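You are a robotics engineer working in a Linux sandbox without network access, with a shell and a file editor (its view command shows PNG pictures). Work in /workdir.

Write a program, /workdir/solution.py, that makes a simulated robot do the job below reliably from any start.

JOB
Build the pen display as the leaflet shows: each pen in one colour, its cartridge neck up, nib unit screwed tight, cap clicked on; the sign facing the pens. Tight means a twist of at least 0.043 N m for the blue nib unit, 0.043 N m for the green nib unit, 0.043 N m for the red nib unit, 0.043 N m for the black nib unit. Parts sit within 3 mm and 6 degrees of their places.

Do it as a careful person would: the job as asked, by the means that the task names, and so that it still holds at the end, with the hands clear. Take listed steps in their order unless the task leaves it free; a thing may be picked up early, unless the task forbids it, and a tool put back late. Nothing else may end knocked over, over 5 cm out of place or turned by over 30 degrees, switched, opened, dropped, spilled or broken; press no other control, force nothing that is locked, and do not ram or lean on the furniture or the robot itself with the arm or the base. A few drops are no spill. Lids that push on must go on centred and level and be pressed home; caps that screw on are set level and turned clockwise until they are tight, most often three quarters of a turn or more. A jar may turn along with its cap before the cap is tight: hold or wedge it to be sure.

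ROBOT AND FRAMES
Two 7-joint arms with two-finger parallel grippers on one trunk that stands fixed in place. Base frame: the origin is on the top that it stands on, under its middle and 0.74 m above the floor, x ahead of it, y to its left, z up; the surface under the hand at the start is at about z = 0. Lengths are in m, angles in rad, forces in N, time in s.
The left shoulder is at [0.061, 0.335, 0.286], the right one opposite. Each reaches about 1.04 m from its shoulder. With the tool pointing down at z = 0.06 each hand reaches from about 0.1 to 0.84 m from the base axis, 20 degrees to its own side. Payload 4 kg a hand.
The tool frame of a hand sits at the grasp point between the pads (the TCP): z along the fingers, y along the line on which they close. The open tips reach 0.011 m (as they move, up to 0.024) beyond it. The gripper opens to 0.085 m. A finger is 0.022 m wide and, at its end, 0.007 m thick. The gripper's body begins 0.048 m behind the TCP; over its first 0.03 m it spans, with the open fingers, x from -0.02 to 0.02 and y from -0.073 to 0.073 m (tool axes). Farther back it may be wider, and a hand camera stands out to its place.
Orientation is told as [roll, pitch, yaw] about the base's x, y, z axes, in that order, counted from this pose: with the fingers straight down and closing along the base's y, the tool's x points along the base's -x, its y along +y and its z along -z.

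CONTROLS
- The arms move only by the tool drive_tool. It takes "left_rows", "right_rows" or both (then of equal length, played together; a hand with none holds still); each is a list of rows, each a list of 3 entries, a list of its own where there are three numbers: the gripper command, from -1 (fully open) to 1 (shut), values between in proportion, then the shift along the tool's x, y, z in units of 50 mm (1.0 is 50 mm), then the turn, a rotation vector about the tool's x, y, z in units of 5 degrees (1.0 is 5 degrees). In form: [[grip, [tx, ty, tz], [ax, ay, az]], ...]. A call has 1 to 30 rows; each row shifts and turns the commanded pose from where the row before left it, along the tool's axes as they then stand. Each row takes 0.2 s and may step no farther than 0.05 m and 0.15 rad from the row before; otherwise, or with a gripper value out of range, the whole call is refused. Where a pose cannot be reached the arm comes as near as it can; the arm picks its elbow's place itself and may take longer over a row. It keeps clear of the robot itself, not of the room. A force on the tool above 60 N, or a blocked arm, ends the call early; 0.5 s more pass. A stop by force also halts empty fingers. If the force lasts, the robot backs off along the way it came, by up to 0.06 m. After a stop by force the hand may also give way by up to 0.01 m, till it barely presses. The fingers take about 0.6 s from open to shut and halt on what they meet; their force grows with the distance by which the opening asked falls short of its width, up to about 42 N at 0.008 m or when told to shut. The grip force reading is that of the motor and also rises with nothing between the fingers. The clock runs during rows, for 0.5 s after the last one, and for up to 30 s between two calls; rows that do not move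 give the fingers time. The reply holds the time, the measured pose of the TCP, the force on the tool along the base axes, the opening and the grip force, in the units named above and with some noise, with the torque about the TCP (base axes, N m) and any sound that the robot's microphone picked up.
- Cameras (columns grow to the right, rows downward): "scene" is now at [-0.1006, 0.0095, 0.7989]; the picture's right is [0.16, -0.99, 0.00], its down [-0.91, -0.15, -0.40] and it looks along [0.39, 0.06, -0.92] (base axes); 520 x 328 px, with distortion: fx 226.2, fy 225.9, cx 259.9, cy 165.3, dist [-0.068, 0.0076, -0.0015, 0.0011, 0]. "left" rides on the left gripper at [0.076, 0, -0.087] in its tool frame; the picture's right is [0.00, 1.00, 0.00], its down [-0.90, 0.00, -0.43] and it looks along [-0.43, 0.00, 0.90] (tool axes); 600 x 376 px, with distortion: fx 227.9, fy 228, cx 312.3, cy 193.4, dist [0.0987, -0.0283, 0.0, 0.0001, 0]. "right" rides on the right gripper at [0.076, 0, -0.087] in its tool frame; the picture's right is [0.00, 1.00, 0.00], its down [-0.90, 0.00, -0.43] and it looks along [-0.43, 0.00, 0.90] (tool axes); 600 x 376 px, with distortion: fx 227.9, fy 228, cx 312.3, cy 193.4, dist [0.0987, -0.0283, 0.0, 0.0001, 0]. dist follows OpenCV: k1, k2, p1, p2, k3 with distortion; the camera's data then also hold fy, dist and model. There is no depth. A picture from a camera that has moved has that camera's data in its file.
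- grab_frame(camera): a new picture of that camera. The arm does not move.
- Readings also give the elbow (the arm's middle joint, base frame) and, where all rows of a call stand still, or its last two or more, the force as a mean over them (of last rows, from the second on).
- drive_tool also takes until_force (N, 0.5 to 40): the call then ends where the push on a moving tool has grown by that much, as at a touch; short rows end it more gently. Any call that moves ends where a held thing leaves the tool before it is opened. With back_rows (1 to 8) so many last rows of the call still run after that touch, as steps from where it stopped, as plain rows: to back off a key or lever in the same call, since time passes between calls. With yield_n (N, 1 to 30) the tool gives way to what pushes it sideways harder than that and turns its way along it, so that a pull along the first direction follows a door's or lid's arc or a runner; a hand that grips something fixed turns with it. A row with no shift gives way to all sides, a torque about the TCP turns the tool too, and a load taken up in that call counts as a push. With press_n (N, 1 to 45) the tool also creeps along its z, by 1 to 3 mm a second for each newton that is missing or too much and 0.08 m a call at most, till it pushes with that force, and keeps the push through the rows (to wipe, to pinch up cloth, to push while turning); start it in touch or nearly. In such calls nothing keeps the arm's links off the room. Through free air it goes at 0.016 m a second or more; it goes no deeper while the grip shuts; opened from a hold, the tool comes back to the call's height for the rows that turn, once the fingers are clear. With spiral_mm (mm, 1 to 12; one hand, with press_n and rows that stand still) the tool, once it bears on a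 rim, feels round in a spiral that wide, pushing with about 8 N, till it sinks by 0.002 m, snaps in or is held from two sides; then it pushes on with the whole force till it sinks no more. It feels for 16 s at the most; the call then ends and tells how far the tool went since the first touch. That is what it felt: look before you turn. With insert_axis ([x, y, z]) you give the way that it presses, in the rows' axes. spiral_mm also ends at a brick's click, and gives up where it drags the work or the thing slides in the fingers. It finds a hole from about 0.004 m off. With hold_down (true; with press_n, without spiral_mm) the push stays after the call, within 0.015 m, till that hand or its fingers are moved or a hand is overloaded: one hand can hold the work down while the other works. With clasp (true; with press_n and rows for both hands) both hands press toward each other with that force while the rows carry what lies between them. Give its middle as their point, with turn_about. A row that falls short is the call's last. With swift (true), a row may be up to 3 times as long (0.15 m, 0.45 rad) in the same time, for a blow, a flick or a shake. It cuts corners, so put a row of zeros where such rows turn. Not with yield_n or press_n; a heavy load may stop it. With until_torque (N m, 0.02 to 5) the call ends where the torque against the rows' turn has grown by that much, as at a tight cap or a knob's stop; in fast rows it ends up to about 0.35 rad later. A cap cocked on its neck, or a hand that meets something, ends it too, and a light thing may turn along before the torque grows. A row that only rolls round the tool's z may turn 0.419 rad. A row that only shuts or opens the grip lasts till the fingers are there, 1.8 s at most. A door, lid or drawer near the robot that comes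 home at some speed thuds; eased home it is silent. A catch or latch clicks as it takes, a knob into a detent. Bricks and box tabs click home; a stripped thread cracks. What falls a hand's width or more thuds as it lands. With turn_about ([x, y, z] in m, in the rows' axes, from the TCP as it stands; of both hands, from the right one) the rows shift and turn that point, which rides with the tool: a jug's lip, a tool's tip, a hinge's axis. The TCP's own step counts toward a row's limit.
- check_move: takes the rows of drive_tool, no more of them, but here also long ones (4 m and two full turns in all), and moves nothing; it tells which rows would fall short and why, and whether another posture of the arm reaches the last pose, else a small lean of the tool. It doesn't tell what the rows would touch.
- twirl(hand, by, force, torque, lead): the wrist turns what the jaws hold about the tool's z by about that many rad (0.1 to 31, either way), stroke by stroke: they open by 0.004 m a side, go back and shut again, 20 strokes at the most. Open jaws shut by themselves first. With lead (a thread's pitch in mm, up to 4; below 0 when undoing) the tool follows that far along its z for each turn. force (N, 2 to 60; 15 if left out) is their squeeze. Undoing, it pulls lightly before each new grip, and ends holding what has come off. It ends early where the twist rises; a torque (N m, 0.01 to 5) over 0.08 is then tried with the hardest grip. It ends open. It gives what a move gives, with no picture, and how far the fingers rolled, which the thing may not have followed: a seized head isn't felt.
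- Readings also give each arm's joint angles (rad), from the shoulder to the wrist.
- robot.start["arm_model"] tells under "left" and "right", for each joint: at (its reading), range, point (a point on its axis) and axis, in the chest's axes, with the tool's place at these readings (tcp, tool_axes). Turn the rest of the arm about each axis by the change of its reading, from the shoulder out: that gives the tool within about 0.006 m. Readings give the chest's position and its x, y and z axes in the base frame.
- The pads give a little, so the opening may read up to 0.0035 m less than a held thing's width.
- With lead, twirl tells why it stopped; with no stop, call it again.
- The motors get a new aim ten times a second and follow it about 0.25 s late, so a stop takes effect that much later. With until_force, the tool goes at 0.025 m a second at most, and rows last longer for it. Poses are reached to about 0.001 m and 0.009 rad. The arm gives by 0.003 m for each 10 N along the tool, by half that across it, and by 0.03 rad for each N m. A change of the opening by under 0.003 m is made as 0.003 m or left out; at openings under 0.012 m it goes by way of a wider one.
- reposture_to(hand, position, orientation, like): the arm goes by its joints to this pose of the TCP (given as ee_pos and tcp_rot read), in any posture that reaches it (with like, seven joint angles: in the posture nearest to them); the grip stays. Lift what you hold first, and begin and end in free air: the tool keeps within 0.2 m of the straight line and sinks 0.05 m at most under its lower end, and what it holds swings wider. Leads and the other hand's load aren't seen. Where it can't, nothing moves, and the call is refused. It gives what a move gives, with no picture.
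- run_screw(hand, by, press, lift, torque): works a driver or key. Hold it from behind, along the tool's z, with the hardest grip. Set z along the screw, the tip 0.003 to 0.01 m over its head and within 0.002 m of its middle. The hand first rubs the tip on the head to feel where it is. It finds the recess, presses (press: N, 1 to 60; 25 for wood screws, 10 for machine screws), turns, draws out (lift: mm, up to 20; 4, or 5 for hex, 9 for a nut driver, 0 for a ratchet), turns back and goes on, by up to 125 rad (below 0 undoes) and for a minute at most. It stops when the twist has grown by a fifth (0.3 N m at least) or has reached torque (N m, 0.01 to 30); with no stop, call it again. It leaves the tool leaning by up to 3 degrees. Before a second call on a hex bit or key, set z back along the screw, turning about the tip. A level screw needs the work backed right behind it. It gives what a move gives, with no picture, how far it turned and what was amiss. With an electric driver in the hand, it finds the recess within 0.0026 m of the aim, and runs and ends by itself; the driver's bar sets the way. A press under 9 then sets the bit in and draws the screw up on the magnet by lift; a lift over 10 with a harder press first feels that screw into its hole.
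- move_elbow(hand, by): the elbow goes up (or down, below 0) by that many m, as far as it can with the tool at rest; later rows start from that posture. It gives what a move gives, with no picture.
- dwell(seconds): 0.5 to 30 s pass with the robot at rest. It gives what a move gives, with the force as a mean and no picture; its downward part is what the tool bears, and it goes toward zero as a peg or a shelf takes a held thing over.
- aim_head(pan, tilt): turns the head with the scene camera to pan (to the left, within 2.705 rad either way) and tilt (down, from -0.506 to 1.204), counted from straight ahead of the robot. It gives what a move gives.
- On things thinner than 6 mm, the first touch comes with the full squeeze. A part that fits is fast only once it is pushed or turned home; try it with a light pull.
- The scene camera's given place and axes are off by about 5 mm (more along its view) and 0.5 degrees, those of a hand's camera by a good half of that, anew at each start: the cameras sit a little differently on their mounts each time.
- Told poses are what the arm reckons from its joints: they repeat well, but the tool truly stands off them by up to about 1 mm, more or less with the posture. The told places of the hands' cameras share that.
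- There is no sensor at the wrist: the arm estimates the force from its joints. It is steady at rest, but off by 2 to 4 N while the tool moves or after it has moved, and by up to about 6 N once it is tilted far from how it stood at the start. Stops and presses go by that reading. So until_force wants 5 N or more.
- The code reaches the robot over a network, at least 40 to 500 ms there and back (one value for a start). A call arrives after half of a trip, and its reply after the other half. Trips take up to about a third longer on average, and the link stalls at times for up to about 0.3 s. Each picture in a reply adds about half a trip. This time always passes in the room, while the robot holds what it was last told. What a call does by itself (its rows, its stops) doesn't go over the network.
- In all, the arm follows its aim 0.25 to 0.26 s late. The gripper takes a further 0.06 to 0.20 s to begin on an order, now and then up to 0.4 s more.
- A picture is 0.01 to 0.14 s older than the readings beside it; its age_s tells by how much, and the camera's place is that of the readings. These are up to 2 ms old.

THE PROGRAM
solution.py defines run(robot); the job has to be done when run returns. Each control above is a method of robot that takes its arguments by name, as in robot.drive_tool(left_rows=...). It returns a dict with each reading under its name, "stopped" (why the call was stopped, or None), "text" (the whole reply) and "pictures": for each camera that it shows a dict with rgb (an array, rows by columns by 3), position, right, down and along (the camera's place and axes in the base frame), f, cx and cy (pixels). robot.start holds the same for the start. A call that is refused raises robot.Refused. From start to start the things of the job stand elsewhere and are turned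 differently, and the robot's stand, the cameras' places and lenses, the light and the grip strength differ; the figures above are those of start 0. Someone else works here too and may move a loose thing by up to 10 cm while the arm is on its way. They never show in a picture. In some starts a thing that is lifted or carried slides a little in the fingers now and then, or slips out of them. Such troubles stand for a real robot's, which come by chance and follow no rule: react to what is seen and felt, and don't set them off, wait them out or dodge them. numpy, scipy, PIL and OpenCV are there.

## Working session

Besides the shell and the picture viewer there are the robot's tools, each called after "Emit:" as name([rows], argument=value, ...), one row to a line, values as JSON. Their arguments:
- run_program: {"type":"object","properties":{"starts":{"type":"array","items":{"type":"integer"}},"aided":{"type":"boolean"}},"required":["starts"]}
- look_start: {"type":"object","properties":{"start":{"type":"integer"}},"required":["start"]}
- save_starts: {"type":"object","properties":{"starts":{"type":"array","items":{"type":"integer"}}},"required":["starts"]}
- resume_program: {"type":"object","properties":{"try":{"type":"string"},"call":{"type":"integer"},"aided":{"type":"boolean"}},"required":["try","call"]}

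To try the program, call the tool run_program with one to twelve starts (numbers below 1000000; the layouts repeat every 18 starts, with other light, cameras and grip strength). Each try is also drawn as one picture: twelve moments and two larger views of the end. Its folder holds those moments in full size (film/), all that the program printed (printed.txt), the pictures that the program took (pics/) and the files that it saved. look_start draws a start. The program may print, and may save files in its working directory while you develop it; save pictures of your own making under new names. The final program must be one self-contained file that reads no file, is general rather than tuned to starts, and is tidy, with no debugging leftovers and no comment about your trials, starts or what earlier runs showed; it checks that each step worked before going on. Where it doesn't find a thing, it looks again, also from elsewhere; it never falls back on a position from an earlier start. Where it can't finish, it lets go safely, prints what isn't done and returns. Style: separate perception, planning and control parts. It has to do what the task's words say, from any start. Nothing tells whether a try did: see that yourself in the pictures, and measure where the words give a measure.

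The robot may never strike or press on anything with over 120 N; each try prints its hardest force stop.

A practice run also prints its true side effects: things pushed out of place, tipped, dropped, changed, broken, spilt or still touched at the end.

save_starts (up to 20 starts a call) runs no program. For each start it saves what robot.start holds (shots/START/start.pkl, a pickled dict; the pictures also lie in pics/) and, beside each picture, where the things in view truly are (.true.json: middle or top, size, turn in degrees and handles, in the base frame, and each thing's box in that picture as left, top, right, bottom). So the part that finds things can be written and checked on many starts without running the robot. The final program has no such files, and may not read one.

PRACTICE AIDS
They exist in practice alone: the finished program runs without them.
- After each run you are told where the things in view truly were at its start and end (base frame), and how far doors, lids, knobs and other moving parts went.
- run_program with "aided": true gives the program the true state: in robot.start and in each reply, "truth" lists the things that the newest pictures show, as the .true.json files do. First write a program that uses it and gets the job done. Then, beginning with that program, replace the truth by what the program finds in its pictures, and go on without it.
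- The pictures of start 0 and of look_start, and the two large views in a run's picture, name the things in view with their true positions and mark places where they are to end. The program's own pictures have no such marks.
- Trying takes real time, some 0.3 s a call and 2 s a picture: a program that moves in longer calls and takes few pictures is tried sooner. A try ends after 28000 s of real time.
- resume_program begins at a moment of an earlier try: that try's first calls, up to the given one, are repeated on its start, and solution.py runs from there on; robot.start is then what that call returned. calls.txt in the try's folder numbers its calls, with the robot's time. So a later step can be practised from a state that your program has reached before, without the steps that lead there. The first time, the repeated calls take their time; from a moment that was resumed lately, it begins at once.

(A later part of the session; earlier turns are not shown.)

```bash
cd /workdir; wc -l dev/src/*; cat dev/src/00_head.py dev/src/10_shapes.py
```

```text
   107 dev/src/00_head.py
   248 dev/src/10_shapes.py
   145 dev/src/20_views.py
   160 dev/src/22_edges.py
   215 dev/src/24_parts.py
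   244 dev/src/28_scene.py
   100 dev/src/40_kinematics.py
   122 dev/src/42_routes.py
   413 dev/src/44_grasps.py
   154 dev/src/50_control.py
   146 dev/src/52_eyes.py
   355 dev/src/54_skills.py
   128 dev/src/60_job.py
  2537 total
"""Builds the pen display that the leaflet shows, with a two-armed robot.

The file has five parts: geometry, models of the things, perception, planning and control. The job at
the end ties them together. Poses are 4 x 4 matrices in the base frame, lengths are in metres.
"""
import functools
import itertools
from dataclasses import dataclass, field

import cv2
import numpy as np
from scipy import ndimage
from scipy.spatial.transform import Rotation

MM = 0.001
DEG = np.pi / 180
X, Y, Z = np.eye(3)


# ======================================================================================================
# Geometry
# ======================================================================================================

def unit(vectors):
    vectors = np.asarray(vectors, float)
    return vectors / np.maximum(np.linalg.norm(vectors, axis=-1, keepdims=True), 1e-12)


def angle_between(a, b):
    return float(np.arccos(np.clip(unit(a) @ unit(b), -1, 1)))


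def skew(v):
    return np.array([[0, -v[2], v[1]], [v[2], 0, -v[0]], [-v[1], v[0], 0]])


def shift(vector):
    pose = np.eye(4)
    pose[:3, 3] = vector
    return pose


def turn(rotation_vector):
    pose = np.eye(4)
    angle = np.linalg.norm(rotation_vector)
    if angle > 1e-12:
        k = skew(np.asarray(rotation_vector) / angle)
        pose[:3, :3] += np.sin(angle) * k + (1 - np.cos(angle)) * k @ k
    return pose


def rotation_of(pose):
    return Rotation.from_matrix(pose[:3, :3]).as_rotvec()


def inverse(pose):
    result = np.eye(4)
    result[:3, :3] = pose[:3, :3].T
    result[:3, 3] = -pose[:3, 3] @ pose[:3, :3]
    return result


def transform(pose, points):
    return np.asarray(points) @ pose[:3, :3].T + pose[:3, 3]


def origin(pose):
    return pose[:3, 3]


def axis(pose):
    return pose[:3, 2]


def yaw_of(pose):
    return float(np.arctan2(pose[1, 0], pose[0, 0]))


def on_table(pose):
    return shift(origin(pose) * [1, 1, 0]) @ turn(Z * yaw_of(pose))


def heading(angle):
    return np.array([np.cos(angle), np.sin(angle), 0.0])


def pose_along(position, z_axis, x_hint):
    """The pose at a position with the given z axis and its x axis as near to the hint as can be."""
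    pose = shift(position)
    pose[:3, 2] = unit(z_axis)
    pose[:3, 1] = unit(np.cross(z_axis, x_hint))
    pose[:3, 0] = np.cross(pose[:3, 1], pose[:3, 2])
    return pose


def swing(a, b):
    """The rotation vector of the shortest turn from one direction to another."""
    return unit(np.cross(a, b)) * angle_between(a, b)


def distance(a, b):
    return float(np.linalg.norm(origin(a) - origin(b)))


def distance_from_segment(points, a, b):
    shares = np.clip((points - a) @ (b - a) / ((b - a) @ (b - a)), 0, 1)
    return float(np.linalg.norm(points - a - np.outer(shares, b - a), axis=1).min())


# ======================================================================================================
# Models of the things and of the gripper
# ======================================================================================================

class Piece:
    """A convex solid between two polygons with the same number of corners."""

    def __init__(self, bottom, top, material):
        self.bottom, self.top, self.material = np.array(bottom, float), np.array(top, float), material
        self.corners = np.vstack([self.bottom, self.top])
        base, ahead = self.bottom, np.roll(self.bottom, -1, axis=0)
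        lid = np.cross(base[1] - base[0], base[2] - base[0])
        normals = unit(np.vstack([np.cross(ahead - base, self.top - base), lid, lid]))
        anchors = np.vstack([base, base[0], self.top[0]])
        normals *= np.sign(np.sum((anchors - self.corners.mean(0)) * normals, axis=1))[:, None]
        self.normals, self.offsets = normals, np.sum(normals * anchors, axis=1)

    def moved(self, pose):
        return Piece(transform(pose, self.bottom), transform(pose, self.top), self.material)

    def edges(self):
        """Each edge as its two ends and the normals of its two faces."""
        count = len(self.bottom)
        for i in range(count):
            j = (i + 1) % count
            yield self.bottom[j], self.top[j], self.normals[i], self.normals[j]
            yield self.bottom[i], self.bottom[j], self.normals[i], self.normals[count]
            yield self.top[i], self.top[j], self.normals[i], self.normals[count + 1]

    def faces(self):
        """Each face as quadrilaterals, with its normal."""
        count = len(self.bottom)
        for i in range(count):
            j = (i + 1) % count
            yield (self.bottom[i], self.bottom[j], self.top[j], self.top[i]), self.normals[i]
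        for ring, normal in ((self.bottom, self.normals[count]), (self.top, self.normals[count + 1])):
            for i in range(count // 2 - 1):
                yield (ring[i], ring[i + 1], ring[-i - 2], ring[-i - 1]), normal


def polygon(radius, z, sides=24):
    """A regular polygon with a flat toward +x; the radius is that of its flats."""
    angles = (np.arange(sides) + 0.5) * 2 * np.pi / sides
    radius = radius / np.cos(np.pi / sides) if sides < 12 else radius
    return np.c_[radius * np.cos(angles), radius * np.sin(angles), np.full(sides, z)]


def rectangle(x0, x1, y0, y1, z):
    return np.array([[x0, y0, z], [x1, y0, z], [x1, y1, z], [x0, y1, z]], float)


def bevelled(x, y, bevel, z):
    """A rectangle of these half sides with its corners cut off."""
    half = [(x - bevel, -y), (x, bevel - y), (x, y - bevel), (x - bevel, y)]
    return np.array([(side * a, side * b, z) for side in (1, -1) for a, b in half], float)


def lathe(z0, z1, r0, r1, material, sides=24):
    """A cylinder or cone around z, given in millimetres."""
    return Piece(polygon(r0, z0, sides) * MM, polygon(r1, z1, sides) * MM, material)


def box(xs, ys, zs, material):
    """A box, given by its ranges in millimetres."""
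    return Piece(rectangle(*xs, *ys, zs[0]) * MM, rectangle(*xs, *ys, zs[1]) * MM, material)


def extruded(half_width, outline, material='black'):
    """A prism along x, given by its outline in millimetres."""
    return Piece(*(np.array([(x, y, z) for y, z in outline]) * MM for x in (-half_width, half_width)), material)


def midpoints(length, spacing):
    count = max(1, round(length / spacing))
    return (np.arange(count) + 0.5) / count


class Shape:
    """A union of convex pieces. Marks are outlines by which it is found, its top face lying to their left."""

    def __init__(self, pieces, marks=(), spacing=2 * MM):
        self.pieces, self.marks, self.spacing = pieces, marks, spacing
        self.materials = np.array([piece.material for piece in pieces] + [''])
        self.normals = np.vstack([piece.normals for piece in pieces])
        self.offsets = np.concatenate([piece.offsets for piece in pieces])
        self.firsts = np.cumsum([0] + [len(piece.offsets) for piece in pieces[:-1]])
        corners = np.vstack([piece.corners for piece in pieces])
        self.low, self.high = corners.min(0), corners.max(0)
        self.centre = (self.low + self.high) / 2
        self.radius = np.linalg.norm(corners - self.centre, axis=1).max()

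    def clearance(self, points):
        """A lower bound on each point's distance from the shape, negative inside."""
        heights = points @ self.normals.T - self.offsets
        return np.maximum.reduceat(heights, self.firsts, axis=1).min(1)

    def cast(self, eye, points, margin=0.0):
        """What the rays from the eye through the points meet first: its material, and the share of the way to it."""
        rate = (points - eye) @ self.normals.T
        crossing = (self.offsets + margin - self.normals @ eye) / np.where(rate == 0, 1e-12, rate)
        enter = np.maximum.reduceat(np.where(rate < 0, crossing, 0), self.firsts, axis=1)
        leave = np.minimum.reduceat(np.where(rate >= 0, crossing, np.inf), self.firsts, axis=1)
        enter = np.c_[np.where(enter < leave, enter, np.inf), np.full(len(points), 1e6)]
        return self.materials[enter.argmin(1)], enter.min(1)

    def edges(self):
        """Points along the marks, or else along all edges: each with its direction and its faces' normals."""
        if self.marks:
            lines = [(a, b, Z, -Z) for mark in self.marks for a, b in zip(mark, np.roll(mark, -1, axis=0))]
        else:
            lines = [edge for piece in self.pieces for edge in piece.edges()]
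        samples = [(a + share * (b - a), unit(b - a), first, second) for a, b, first, second in lines
                   for share in midpoints(np.linalg.norm(b - a), self.spacing)]
        return np.array(samples).transpose(1, 0, 2)

    def outline(self, eye, pixel):
        """The edges seen from the eye: points, directions across them, and the materials behind and ahead."""
        points, along, first, second = self.edges
        rays = points - eye
        across = unit(np.cross(rays, along))
        if self.marks:
            return points, across, np.full(len(points), self.materials[0]), np.full(len(points), '')
        facing = np.array([np.sum(normal * rays, axis=1) < 0 for normal in (first, second)])
        sharp = np.sum(first * second, axis=1) < 0.7
        keep = (facing[0] != facing[1]) | (facing[0] & sharp)
        points, across = points[keep], across[keep]
        seen = self.cast(eye, points, -0.3 * MM)[1] > 1 - 0.5 * MM / np.linalg.norm(points - eye, axis=1)
        behind, ahead = (self.cast(eye, points + side * pixel * across)[0] for side in (-1, 1))
        flip = behind == ''
        across[flip] *= -1
        behind, ahead = np.where(flip, ahead, behind), np.where(flip, behind, ahead)
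        keep = seen & (behind != ahead)
        return points[keep], across[keep], behind[keep], ahead[keep]

    @functools.cache
    def hull(self, step):
        """Points along all edges and across all faces, for collision checks."""
        points = []
        for piece in self.pieces:
            for (a, b, c, d), _ in piece.faces():
                u = np.linspace(0, 1, 2 + int(np.linalg.norm(b - a) / step))[:, None, None]
                v = np.linspace(0, 1, 2 + int(np.linalg.norm(d - a) / step))[None, :, None]
                points.append(((a + u * (b - a)) * (1 - v) + (d + u * (c - d)) * v).reshape(-1, 3))
        points = np.vstack(points)
        points = points[np.unique(np.round(points / (step / 3)), axis=0, return_index=True)[1]]
        return points[self.clearance(points) > -0.5 * MM]


OPEN_GAP = 0.0853
CAMERA_IN_TOOL = pose_along([0.076, 0, -0.087], [-0.43, 0, 0.903], Y)


def fingertip(gap):
    """How far the fingertips reach beyond the TCP at an opening."""
    return 0.011 + np.sqrt(0.0575 ** 2 - (gap / 2 - 0.0057) ** 2) - 0.044


@functools.cache
def gripper(gap_mm):
    """The palm, the fingers and their links at an opening, in the tool's frame."""
    pad, tip = gap_mm / 2, fingertip(gap_mm * MM) / MM
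    knuckle = (63 + 0.11 * gap_mm, -63 - 0.26 * gap_mm)
    links = ((11, [(pad, tip), (pad + 7.5, tip), (pad + 7.5, tip - 38), (pad, tip - 38)]),
             (12, [(pad + 3, tip - 6), (pad + 12.5, tip - 6), (pad + 31, tip - 47), (pad + 3, tip - 50)]),
             (19, [(pad + 1, tip - 39), (pad + 14, tip - 39), (21, -84), (7, -84)]),
             (15, [(pad + 19, tip - 51), (pad + 31, tip - 47), knuckle, (30, -90)]))
    pieces = [extruded(width, [(side * y, z) for y, z in outline]) for width, outline in links for side in (1, -1)]
    return Shape(pieces + [extruded(14, [(-20, -50), (20, -50), (42, -82), (42, -105), (-42, -105), (-42, -82)])])


WRIST = Shape([lathe(-310, -100, 40, 40, 'white', 12), box((35, 102), (-15, 15), (-130, -84), 'black'),
               box((-56, -28), (-20, 20), (-125, -85), 'black'), box((35, 82), (-47, 47), (-165, -135), 'white')])
CAMERA_CORNERS = np.vstack([piece.corners for piece in WRIST.pieces[1::2]])
LIMB, COLUMN = Shape([lathe(0, 420, 50, 50, 'white', 12)]), Shape([lathe(0, 700, 58, 58, 'white', 12)])

PENS = ('blue', 'green', 'red', 'black')
INKS = ('purple', 'orange')
STAND_TOP, STAND_FLOOR = 30 * MM, 8 * MM
PEN_HOLES = {colour: np.array([x, -30, 0]) * MM for colour, x in zip(PENS, (-72, -24, 24, 72))}
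INK_WELLS = {colour: np.array([x, 27, 0]) * MM for colour, x in zip(INKS, (-85, 85))}
SIGN_SLOT = np.array([0, 35, 0]) * MM

STAND = Shape([box((-120, 120), (-60, 60), (0, 30), 'white')], spacing=3 * MM, marks=[
    rectangle(-120, 120, -60, 60, 30) * MM, rectangle(-46, 46, -2.1, 2.1, 30)[::-1] * MM + SIGN_SLOT,
    *(polygon(9, 30, 6)[::-1] * MM + hole for hole in PEN_HOLES.values()),
    *(polygon(18, 30)[::-1] * MM + well for well in INK_WELLS.values())])

BOARD_TOP, RACK_TOP, RACK_FLOOR, PEG_WIDTH = 12 * MM, 24 * MM, 6 * MM, 10.4 * MM
ROWS = [[np.array([x, y, 0]) * MM for x in (-75, -25, 25, 75)] for y in (0, -52)]
RACK_SLOT = np.array([0, 58, 0]) * MM
RACK = Shape([box((-105, 105), (-80, 80), (0, 24), 'wood')], [rectangle(-105, 105, -80, 80, 24) * MM], 4 * MM)
BOARD = Shape([box((-105, 105), (-80, 80), (0, 12), 'wood')]
              + [lathe(12, 24, 5.2, 5.2, 'wood', 12).moved(shift(place)) for row in ROWS for place in row],
              [rectangle(-105, 105, -80, 80, 12) * MM], 4 * MM)
TRAY = Shape([Piece(bevelled(146, 111, 10, 0) * MM, bevelled(152, 117, 10, 44) * MM, 'grey'),
              Piece(rectangle(-135, 135, -100, 100, 44) * MM, rectangle(-80, 80, -45, 45, 115) * MM, 'grey')],
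             [rectangle(-152, 152, -117, 117, 44) * MM, rectangle(-145, 145, -110, 110, 44)[::-1] * MM], 5 * MM)
LEANING = shift([0, -0.0965, 0.003]) @ turn(X * 54 * DEG)
LEAFLET = Shape([extruded(210, [(-97, 0), (97, 0), (95, 266), (-97, 3)], 'white')], spacing=5 * MM, marks=[
    transform(LEANING, rectangle(-210, 210, 0, 325, 0) * MM),
    transform(LEANING, rectangle(31, 177, 12, 77, 0)[::-1] * MM)])
MAST = Shape([Piece(polygon(60, 0, 12) * MM, polygon(40, 800, 12) * MM - 0.1 * X, 'black')])


@dataclass(frozen=True)
class Kind:
    """A kind of part. Its origin is the middle of its lower end; lengths in the profile are millimetres."""
    name: str
    colours: tuple
    profile: tuple      # sections from below: (from, to, lower radius, upper radius, material or None for its colour)
    seat: float         # the height of its lower end in the finished display
    entry: float        # the height at which its lower end meets what takes it
    top_grip: float     # how far above its lower end the fingertips are when it is held from above
    flats: int = 0      # how many flat sides it has, one of them toward +x; none if it is round

    @property
    def length(self):
        return self.profile[-1][1] * MM

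    def radius(self, height):
        heights = np.ravel([(low, high - 1e-6) for low, high, *_ in self.profile]) * MM
        return np.interp(height, heights, np.ravel([section[2:4] for section in self.profile]) * MM)

    def width(self, low, high):
        """Its greatest thickness between two heights."""
        return 2 * self.radius(np.linspace(low, high, 20)).max()

    @functools.cache
    def shape(self, colour):
        if self is SIGN:
            return Shape([box((-1.5, 1.3), (-45, 45), (0, 110), 'white'), box((1.3, 1.5), (-45, 45), (0, 110), colour)])
        return Shape([lathe(*size, material or colour, 24 if material or not self.flats else self.flats)
                      for *size, material in self.profile])


BARREL = Kind('barrel', PENS, ((0, 78, 8.5, 8.5, None), (78, 86, 6, 6, 'gold')), STAND_FLOOR, STAND_TOP, 56 * MM, 6)
CARTRIDGE = Kind('cartridge', PENS, ((0, 65, 3.4, 3.4, None), (65, 73, 3.2, 3.2, 'white')), 34.5 * MM, 94 * MM, 58 * MM)
NIB = Kind('nib unit', PENS, ((0, 3, 8.6, 8.6, 'gold'), (3, 14, 8.5, 8.5, None), (14, 24, 6.2, 6.2, None),
                              (24, 32, 6.2, 5.2, None), (32, 51, 3.6, 1, 'gold')), 86.5 * MM, 107.5 * MM, 18 * MM)
CAP = Kind('cap', PENS, ((0, 3, 8.7, 8.7, None), (3, 7, 9, 9, 'gold'), (7, 44, 8.8, 8.7, None),
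                         (44, 47, 8.7, 6.5, None)), 100 * MM, 138 * MM, 25 * MM)
BOTTLE = Kind('ink bottle', INKS, ((0, 13.5, 17, 17, None), (13.5, 30, 17.2, 17.2, 'white'), (30, 34, 17, 17, None),
                                   (34, 42, 17, 12, None), (42, 58.5, 13, 13, None)), STAND_FLOOR, STAND_TOP, 43 * MM)
SIGN = Kind('sign', ('teal',), ((0, 110, 1.5, 1.5, None),), STAND_FLOOR, STAND_TOP, 85 * MM, 2)
LEAFLET_STEPS = (BARREL, CARTRIDGE, NIB, CAP, BOTTLE, SIGN)
```

```bash
cd /workdir; cat dev/src/44_grasps.py
```

```text
STAND_OFF = 75 * MM
STATION = np.array([0.33, 0, 0.26])
AMPLE = 4 * MM
BOARD_LEEWAY, PEG_GAP = 41 * MM, 26 * MM


@dataclass(frozen=True, eq=False)
class Grip:
    """A way to hold a part: the tool's pose in the part's frame, and a cost for how far it is from the best way."""
    cost: float
    tool: np.ndarray
    width: float
    opening: float

    def tips(self):
        """Points around the ends of the open fingers, in the part's frame."""
        return transform(self.tool, [(x, side * (self.opening / 2 + y), fingertip(self.opening))
                                     for x in np.linspace(-11, 11, 5) * MM for y in (0, 7.5 * MM) for side in (-1, 1)])


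@dataclass
class Approach:
    """A pose of a hand at a part, to which it comes along its fingers from a pose that stands off."""
    cost: float
    hand: object
    tool: np.ndarray
    stand_off: np.ndarray


@dataclass
class Grasp(Approach):
    """A grip applied to a part where it is, with the room that the fingers have there."""
    grip: Grip
    room: float


@dataclass
class Drag(Approach):
    """A stroke of the shut fingertips that moves a lying part, by rolling or by pushing it."""
    stroke: np.ndarray
    move: np.ndarray
    rolling: bool


def top_grip(kind, extra=0.0, yaw=0.0, pitch=0.0):
    """The tool's pose over a part's upper end, the fingers closing along a direction, and the width that they meet."""
    height = kind.top_grip + extra
    width = kind.width(height, kind.length)
    return (pose_along(Z * height, -Z, heading(yaw + np.pi / 2)) @ turn(Y * pitch) @ shift(-Z * fingertip(width)), width)


def yaws_of(kind):
    return np.linspace(0, 2 * np.pi, kind.flats or 12, endpoint=False)


def upright_in_hand(place):
    return axis(place)[2] < -np.cos(42 * DEG) and abs(axis(place)[1]) < 0.25


def takeover(kind, place, gap):
    """The other hand's pose, in the holding tool's frame, for taking a part by its upper end; None without room."""
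    holder = [Thing('gripper', gripper(round(gap / MM)), np.eye(4)), Thing('wrist', WRIST, np.eye(4))]
    for extra in np.array([0, 2, 4, 6]) * MM:
        tool, width = top_grip(kind, extra, np.pi / 2)
        tool = pose_along(origin(place), axis(place), Y) @ tool
        poses = [tool @ shift(-Z * back) for back in (0, 0.02)]
        points = np.vstack([swept(poses, tool_points(round(width / MM) + more, True)) for more in (0, 14)])
        if clearance(points, holder, 2.5 * MM) > 2.4 * MM:
            return tool
    return None


@functools.cache
def top_grips(kind):
    """The ways to take a part by its upper end. Leaning ones serve where an upright hand can't reach."""
    return [Grip(extra / 4 + abs(pitch) / 12 + (spare < 12), *top_grip(kind, extra * MM, yaw, pitch * DEG),
                 kind.width(kind.top_grip, kind.length) + spare * MM)
            for extra, yaw, pitch, spare in itertools.product((0, 4), yaws_of(kind), range(-36, 37, 12), (14, 8))]


@functools.cache
def side_grips(kind):
    """The ways to pinch a part from the side, its frame's x pointing down. The best leave its upper end free."""
    grips, best = [], min(kind.top_grip - 14 * MM, kind.length / 2)
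    heights = best + np.array([0, -3, -6, -10, -16, 3, 8, 14, 20, 27]) * MM
    for height, pitch, depth, flip in itertools.product(heights, (0, 15, -15, 30, -30), (6, 3.5, 1.5), (1, -1)):
        width = kind.width(height - 11 * MM, height + 11 * MM)
        if not -3 * MM < height < kind.length - 3 * MM or (depth == 1.5) != (width < 8 * MM) or width < 6 * MM:
            continue
        tool = (pose_along(Z * height, X, flip * Z) @ turn(Y * pitch * DEG)
                @ shift(Z * (depth * MM - fingertip(width))))
        blocking = takeover(kind, inverse(shift(Z * 2 * MM) @ tool), width) is None
        cost = abs(height - best) / (10 * MM) + abs(pitch) / 20 + (depth == 3.5) + 6 * blocking
        for roll, spare, aside in itertools.product((0, 15, -15, 30, -30), (16, 11, 7), (0, 2.5, -2.5)):
            if spare > 7 or not aside:
                grips.append(Grip(cost + abs(roll) / 15 + (16 - spare) / 6 + abs(aside) / 3,
                                  turn(Z * roll * DEG) @ tool @ shift(Y * aside * MM), width, width + spare * MM))
    return grips


def crowding(room):
    """The cost of leaving the fingers little room."""
    return 0.5 * ((AMPLE - room) / MM) ** 2


def rough_grasps(kind, pose, things, most=np.inf):
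    """Grips on a part, judged by the room at the fingertips alone: least cost, own cost, grip and tool pose."""
    frames = [(pose, top_grips(kind))]
    if axis(pose)[2] < 0.8 and kind is not SIGN:
        frames.append((pose_along(origin(pose), axis(pose), -Z), side_grips(kind)))
    options = []
    for frame, grips in frames:
        grips = [grip for grip in grips if grip.cost < most]
        tools, tips = frame @ [grip.tool for grip in grips], transform(frame, [grip.tips for grip in grips])
        rooms = clearances(tips.reshape(-1, 3), things, AMPLE).reshape(len(grips), -1).min(1)
        rooms = np.minimum(rooms, tips[..., 2].min(1) + 1.5 * MM)
        tilts = np.arccos(np.clip(-tools[:, 2, 2], -1, 1)) / DEG
        costs = [grip.cost for grip in grips] + np.maximum(tilts - 15, 0) / 15
        options += [(costs[i] + crowding(rooms[i]), costs[i], grips[i], tools[i])
                    for i in np.flatnonzero((rooms > 0) & (tilts < 50))]
    return sorted(options, key=lambda option: option[0])


def room_for(tool, grip, things):
    """How far the fingers stay from other things as they come in and close."""
    wide, shut = (tool_points(round(gap / MM), True) for gap in (grip.opening, grip.width))
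    room = AMPLE
    for points, back in ((wide, 0), (shut, 0), (wide, 0.012), (wide, 0.03), (wide, 0.05)):
        points = transform(tool @ shift(-Z * back), points)
        room = clearance(points, things, min(room, points[:, 2].min() + 1.5 * MM))
        if room < 0:
            break
    return room


def column(hand):
    """The base and the upper arm of a parked hand, as an obstacle."""
    return Thing('column', COLUMN, shift(hand.arm.shoulder * [1, 1, 0]))


def stand_off(hand, tool, gap, things):
    """The nearest pose behind a tool's pose that is free enough to travel to; None if there is none."""
    body = tool_points(round(gap / MM), False)
    if clearance(transform(tool, body), [column(hand.other)], MARGIN) < MARGIN:
        return None
    for back in STAND_OFF + np.arange(4) * 25 * MM:
        pose = tool @ shift(-Z * back)
        room = clearance(transform(pose, body), things + [column(hand.other)], MARGIN)
        if room < 2 * MM or hand.arm.ease(pose) < 0:
            break
        if room == MARGIN:
            return pose
    return None


def effort(hand, tool):
    """The cost of working at a pose with a hand, which should keep to its own side and off the other arm's base."""
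    apart = np.linalg.norm((origin(tool) - hand.other.arm.shoulder)[:2])
    return awkwardness(hand, tool) + 20 * max(-hand.side * origin(tool)[1], 0) + 100 * max(0.16 - apart, 0)


def repeats(tool, tried):
    return sum(np.abs(tool - other)[:3, :3].max() < 0.2 and distance(tool, other) < 8 * MM for other in tried)


def bar(found):
    """The cost that an approach has to beat to be among the best few."""
    return found[5].cost if len(found) > 5 else np.inf


def seat_yaws(kind):
    return [0.0] if kind is SIGN else yaws_of(kind)


def can_seat(hand, kind, seat, place):
    return any(awkwardness(hand, seat @ turn(Z * yaw) @ inverse(place)) < np.inf for yaw in seat_yaws(kind))


def plan_grasps(hands, part, seat, things, tried=()):
    """The best few ways to pick a part up on its way to a seat, the best first."""
    kind, found = part.kind, []
    near = [thing for thing in things if np.linalg.norm(thing.centre - part.centre) < thing.shape.radius + 0.3]
    takers = [hand.other for hand in hands if can_seat(hand.other, kind, seat, inverse(top_grip(kind)[0]))]
    for least, cost, grip, tool in rough_grasps(kind, part.pose, near):
        if least > bar(found):
            break
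        able = [hand for hand in hands if least + effort(hand, tool) < bar(found)]
        if not able or (room := room_for(tool, grip, near)) < 0:
            continue
        for hand in able:
            if (outer := stand_off(hand, tool, grip.opening, near + [part])) is not None:
                place = inverse(grip.tool)
                direct = can_seat(hand, kind, seat, place) if upright_in_hand(place) else hand.other in takers
                total = cost + crowding(room) + effort(hand, tool) + 3 * repeats(tool, tried) + 8 * (not direct)
                found.append(Grasp(total, hand, tool, outer, grip, room))
        found.sort(key=lambda grasp: grasp.cost)
    return found[:12]


def gripped(place, kind, gap, sense=1):
    """A part's place once the fingers have closed and turned its flats to them.

    A barrel that keeps the fingers wider than its flats do sits turned between them, in one sense or the other.
    """
    place = pose_along(origin(place) * [1, 0, 1], axis(place) * [1, 0, 1], Y if place[1, 0] > 0 else -Y)
    twist = np.interp(gap / MM, [17.4, 18.2, 19, 19.3], [0, 9, 16, 30]) * DEG if kind is BARREL else 0
    return place @ turn(Z * sense * twist)


def drag_moves(hands, part, things):
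    """Level shifts along or across a lying part that lead, by one or two, to where it is easier to grasp."""
    def slides(start, line, lengths):
        for way in (line, -line):
            for length in range(4, lengths[-1] + 1, 4):
                if clearance(body + start + length * MM * way, things, AMPLE) < leeway:
                    break
                if length in lengths:
                    yield length * MM * way

    def cost_after(*moves):
        least = np.inf
        for cost, _, _, tool in rough_grasps(part.kind, shift(sum(moves)) @ part.pose, things, 2.5)[:12]:
            if cost + 1 < least:
                least = min(least, cost + min(effort(hand, tool) for hand in hands))
        return least + sum(2 + np.linalg.norm(move) / (30 * MM) for move in moves)

    body = transform(part.pose, part.shape.hull(4 * MM))
    body = body[body[:, 2] > body[:, 2].min() + 5 * MM]
    leeway, options = min(clearance(body, things, AMPLE), 0) - 0.7 * MM, []
    yaw = np.arctan2(axis(part.pose)[1], axis(part.pose)[0])
    lengths = ((12, 20, 32, 48, 68, 96), (8, 12, 16, 24, 36, 52))
    for quarter, askew in ((0, 0), (0, 12), (0, -12), (1, 0), (1, 20), (1, -20)):
        first, second = (heading(yaw + angle * DEG) for angle in (90 * quarter + askew, 90 - 90 * quarter))
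        for move in slides(0, first, lengths[quarter]):
            cost = cost_after(move)
            further = [cost_after(move, more) for more in slides(move, second, lengths[1 - quarter])] if cost > 8 else []
            options.append((min([cost] + further) + abs(askew) / 12, move))
    return sorted((option for option in options if option[0] < np.inf), key=lambda option: option[0])


class Face:
    """The end of the shut fingers, turned for a stroke: its frame has x ahead and z down, and leans away."""

    def __init__(self, ahead, quarter, lean, sway):
        self.cost = lean / 20 + abs(sway) / 15
        self.frame = pose_along(np.zeros(3), -Z, ahead) @ turn(-Y * lean * DEG) @ turn(X * sway * DEG)
        self.tool = self.frame @ turn(Z * quarter * 90 * DEG) @ shift(-Z * fingertip(0))
        self.half_length, half_width = np.roll([11 * MM, 7.5 * MM], quarter)
        self.lowest = -np.sign(self.frame[2, 1].round(3)) * half_width


def rolls(part, move, face):
    """Ways to roll a part sideways under the fingertips, as far as their end is long: cost, tool, stroke and move."""
    low, high, radius, *_ = max(part.kind.profile, key=lambda section: section[2] + (section[1] - section[0]) / 20)
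    ahead, (forward, sideways, _) = unit(move), face.frame[:3, :3].T
    contact = transform(part.pose, Z * (low + high) / 2 * MM) + radius * MM * unit(np.cross(forward, np.cross(Z, ahead)))
    for length, aside in itertools.product(np.array([19, 13, 9, 5]) * MM, np.array([0, 5, -5]) * MM):
        if length < 2 * face.half_length and abs(ahead @ axis(part.pose)) < 0.1:
            rolled = min(length - 1 * MM, np.linalg.norm(move))
            place = contact + (face.half_length - length) * forward + (aside - face.lowest) * sideways
            yield (abs(aside) / (8 * MM) + 3 * (np.linalg.norm(move) / rolled - 1), shift(place) @ face.tool,
                   rolled * (ahead + forward), rolled * ahead)


def lead(points, ahead, part):
    """How far some points can go in a direction before the first of them meets a part."""
    local = inverse(part.pose)
    return 100 * (part.shape.cast(transform(local, part.centre - 100 * ahead), transform(local, points))[1].min() - 1)


def pushes(part, move, face):
    """Ways to push a part from behind with the fingertips: cost, tool, stroke and move.

    A push is the better, the less the place of the contact depends on the fingers' exact height.
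    """
    ahead, fingers = unit(move), tool_points(0, True)
    fingers = transform(face.tool, fingers[fingers[:, 2] > 0])
    top = transform(part.pose, part.shape.hull(2 * MM))[:, 2].max()
    for depth, aside in itertools.product((14, 11, 8, 6), (0, 3, -3, 6, -6)):
        place = part.centre - 0.08 * ahead + aside * MM * np.cross(Z, ahead)
        place[2] = max(top - depth * MM, 3 * MM) - fingers[:, 2].min()
        soonest, latest = (lead(fingers + place + rise * MM * Z, ahead, part) for rise in (-1, 3))
        if latest < min(soonest + 12 * MM, 0.1):
            yield (abs(aside) / 4 + (14 - depth) / 4 + (latest - soonest) / (4 * MM),
                   shift(place + (soonest - 2.5 * MM) * ahead) @ face.tool, move + (latest - soonest + 3.5 * MM) * ahead, move)


def room_along(tool, stroke, sinking, things):
    """How far the shut fingers stay from other things as they come in, make a stroke and leave."""
    room, points = AMPLE, tool_points(0, True)
    for depths, group in (((sinking,), points[points[:, 2] > -25 * MM][::3]), ((sinking, -0.02, -0.05), points)):
        poses = [shift(share * stroke) @ tool @ shift(Z * depth) for depth in depths for share in np.linspace(0, 1, 5)]
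        if room > 0:
            room = clearance(swept(poses, group), things, room)
    return room


def plan_drags(hands, part, things, tried):
    """The best few ways to bring a hemmed-in part into the open, the best first."""
    near = [thing for thing in things if np.linalg.norm(thing.centre - part.centre) < thing.shape.radius + 0.35]
    options, found = [], []
    for later, wanted in drag_moves(hands, part, near)[:12]:
        for turns in itertools.product(range(4), (0, 20, 35), (0, 12, -12, 25, -25)):
            face = Face(unit(wanted), *turns)
            options += [(later + face.cost + effort(hand, shift(part.centre) @ face.tool), hand, wanted, face)
                        for hand in hands]
    for least, hand, wanted, face in sorted(options, key=lambda option: option[0]):
        if least >= bar(found):
            break
        ways = [(*way, method is rolls) for method in (pushes, rolls) for way in method(part, wanted, face)]
        for cost, tool, stroke, move, rolling in ways:
            cost += least + 3 * repeats(tool, tried)
            if cost < bar(found) and (room := room_along(tool, stroke, 2 * MM * rolling, near)) > 0.5 * MM:
                outers = [stand_off(hand, end, 0, near) for end in (tool, shift(stroke) @ tool)]
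                if all(outer is not None for outer in outers) and hand.arm.ease(shift(stroke) @ tool) > 0:
                    found.append(Drag(cost + crowding(room) / 2, hand, tool, outers[0], stroke, move, rolling))
                    found.sort(key=lambda drag: drag.cost)
    return found[:8]


def rides(part, board):
    return board.clearance(np.array([[*part.centre[:2], BOARD_TOP / 2]]))[0] < 0


def board_moves(part, board, home, things):
    """Shifts that take the peg board away from a part and leave it near its home, the most helpful first."""
    def gap(move):
        return min(board.clearance(body - move).min(), 0.05)

    body, outline = transform(part.pose, part.shape.hull(4 * MM)), transform(board.pose, BOARD.hull(8 * MM))
    fixed, options = [thing for thing in things if thing.kind is None], []
    lying = [thing for thing in things if thing.kind and not rides(thing, board)]
    leeway = min(clearance(outline, fixed, 8 * MM), 5 * MM)
    for angle, length in itertools.product(np.arange(0, 360, 22.5) * DEG, (20, 30, 40)):
        move = heading(yaw_of(board.pose) + angle) * length * MM
        path = swept([shift(share * move) for share in (0.5, 1)], outline)
        if (np.linalg.norm(origin(board.pose) + move - origin(home)) < BOARD_LEEWAY and gap(move) > gap(0) + 12 * MM
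                and clearance(path, fixed, 8 * MM) >= leeway):
            shoved = sum(max(-board.clearance(transform(other.pose, other.shape.hull(4 * MM)) - move).min(), 0)
                         for other in lying)
            options.append((shoved / 2 - gap(move), move))
    return [move for _, move in sorted(options, key=lambda option: option[0])]


def plan_board_shifts(hands, part, board, home, things):
    """Ways to slide the peg board, by one of its pegs, away from a part that lies beside it; the best first."""
    grip, found = Grip(0, np.eye(4), PEG_WIDTH + 2 * AMPLE, PEG_GAP), []
    staying = [thing for thing in things + [part] if not (thing.kind and rides(thing, board))]
    moves = board_moves(part, board, home, things + [column(hand) for hand in hands])
    for (rank, move), peg, yaw in itertools.product(enumerate(moves[:3]), np.vstack(ROWS), yaws_of(BARREL)):
        top = transform(board.pose, peg + (BOARD_TOP + 4 * MM) * Z)
        tool = pose_along(top, -Z, heading(yaw)) @ shift(-Z * fingertip(PEG_WIDTH))
        cost = rank + np.linalg.norm(np.cross(top - origin(board.pose), unit(move))) / (30 * MM)
        hand = min(hands, key=lambda hand: effort(hand, tool))
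        cost += max(effort(hand, end) for end in (tool, shift(move) @ tool))
        if (cost < bar(found) and room_for(tool, grip, things + [part, board]) > 2.5 * MM
                and all(room_for(shift(share * move) @ tool, grip, staying) > 2.5 * MM for share in (0.5, 1))
                and (outer := stand_off(hand, tool, PEG_GAP, things)) is not None):
            found.append(Drag(cost, hand, tool, outer, move, move, False))
            found.sort(key=lambda drag: drag.cost)
    return found[:8]


def showing(hand):
    """The pose in which a hand holds its part out at the station for the other hand's camera."""
    return pose_along(STATION, [0, -hand.side, -1], X) @ shift(-origin(hand.held.place))


def offering(hand):
    """The pose in which a hand that holds a part from the side points it at the other hand."""
    place = hand.held.place
    lean = np.arccos(-axis(place)[2]) / 2
    inward = np.array([0, -hand.side * np.sin(lean), -np.cos(lean)])
    return pose_along(STATION, inward, np.sign(axis(place)[0]) * Z) @ shift(-origin(place))


def corner_first(seat, side, tilt, across, along, height):
    """A pose of the sign that is tilted about a lower corner and shifted from its seat; in degrees and millimetres."""
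    corner = side * Y * SIGN.shape(*SIGN.colours).high[1]
    return (seat @ shift(corner + np.array([across, side * along, height]) * MM) @ turn(-side * X * tilt * DEG)
            @ shift(-corner))


def seatings(hands, kind, seat, place, opening, things):
    """The hands, and the turns about its axis, with which a part at a place in the fingers can be brought to a seat."""
    options = []
    for hand, yaw in itertools.product(hands, seat_yaws(kind)):
        tool = seat @ turn(Z * yaw) @ inverse(place)
        room = clearance(transform(tool, tool_points(round(opening / MM), True)), things, 20 * MM)
        cost = max(awkwardness(hand, shift(Z * rise) @ tool) for rise in (0, 0.08)) + (20 - room / MM) / 8
        if room > 2 * MM and cost < np.inf:
            options.append((cost + 5 * distance(hand.pose, tool), hand, yaw))
    return [option[1:] for option in sorted(options, key=lambda option: option[0])]


def free_places(hand, things):
    """Poses of the tool that bring its part to rest on a clear bit of the table, the nearest first."""
    part = hand.held
    along = Z if upright_in_hand(part.place) else X
    level = pose_along(np.zeros(3), along, Y) @ inverse(pose_along(origin(part.place), axis(part.place), Y))
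    level = level if level[2, 2] < 0 else turn(X * np.pi) @ level
    hull = transform(level @ part.place, part.shape.hull(4 * MM))
    level = shift(-np.r_[hull.mean(0)[:2], hull[:, 2].min()]) @ level
    spots = np.mgrid[0.16:0.45:0.02, -0.5:0.51:0.02, :1].reshape(3, -1).T
    room = clearances(spots + 5 * MM * Z, things, 0.075)
    ease = np.array([hand.arm.ease(pose_along(spot, -Z, X)) for spot in spots])
    costs = np.linalg.norm(spots - origin(hand.pose), axis=1) + 20 * (0.075 - room) + 10 * np.maximum(0.04 - ease, 0)
    tools = [shift(spot) @ turn(Z * yaw) @ level for spot in spots[np.argsort(costs)[:24:3]] for yaw in yaws_of(BARREL)]
    body = np.vstack([tool_points(round(hand.gap / MM) + 12, False), transform(part.place, part.shape.hull(4 * MM))])
    return [tool for tool in tools if awkwardness(hand, tool) < 2 and clearance(transform(tool, body), things, 0.01) > 0.005]
```

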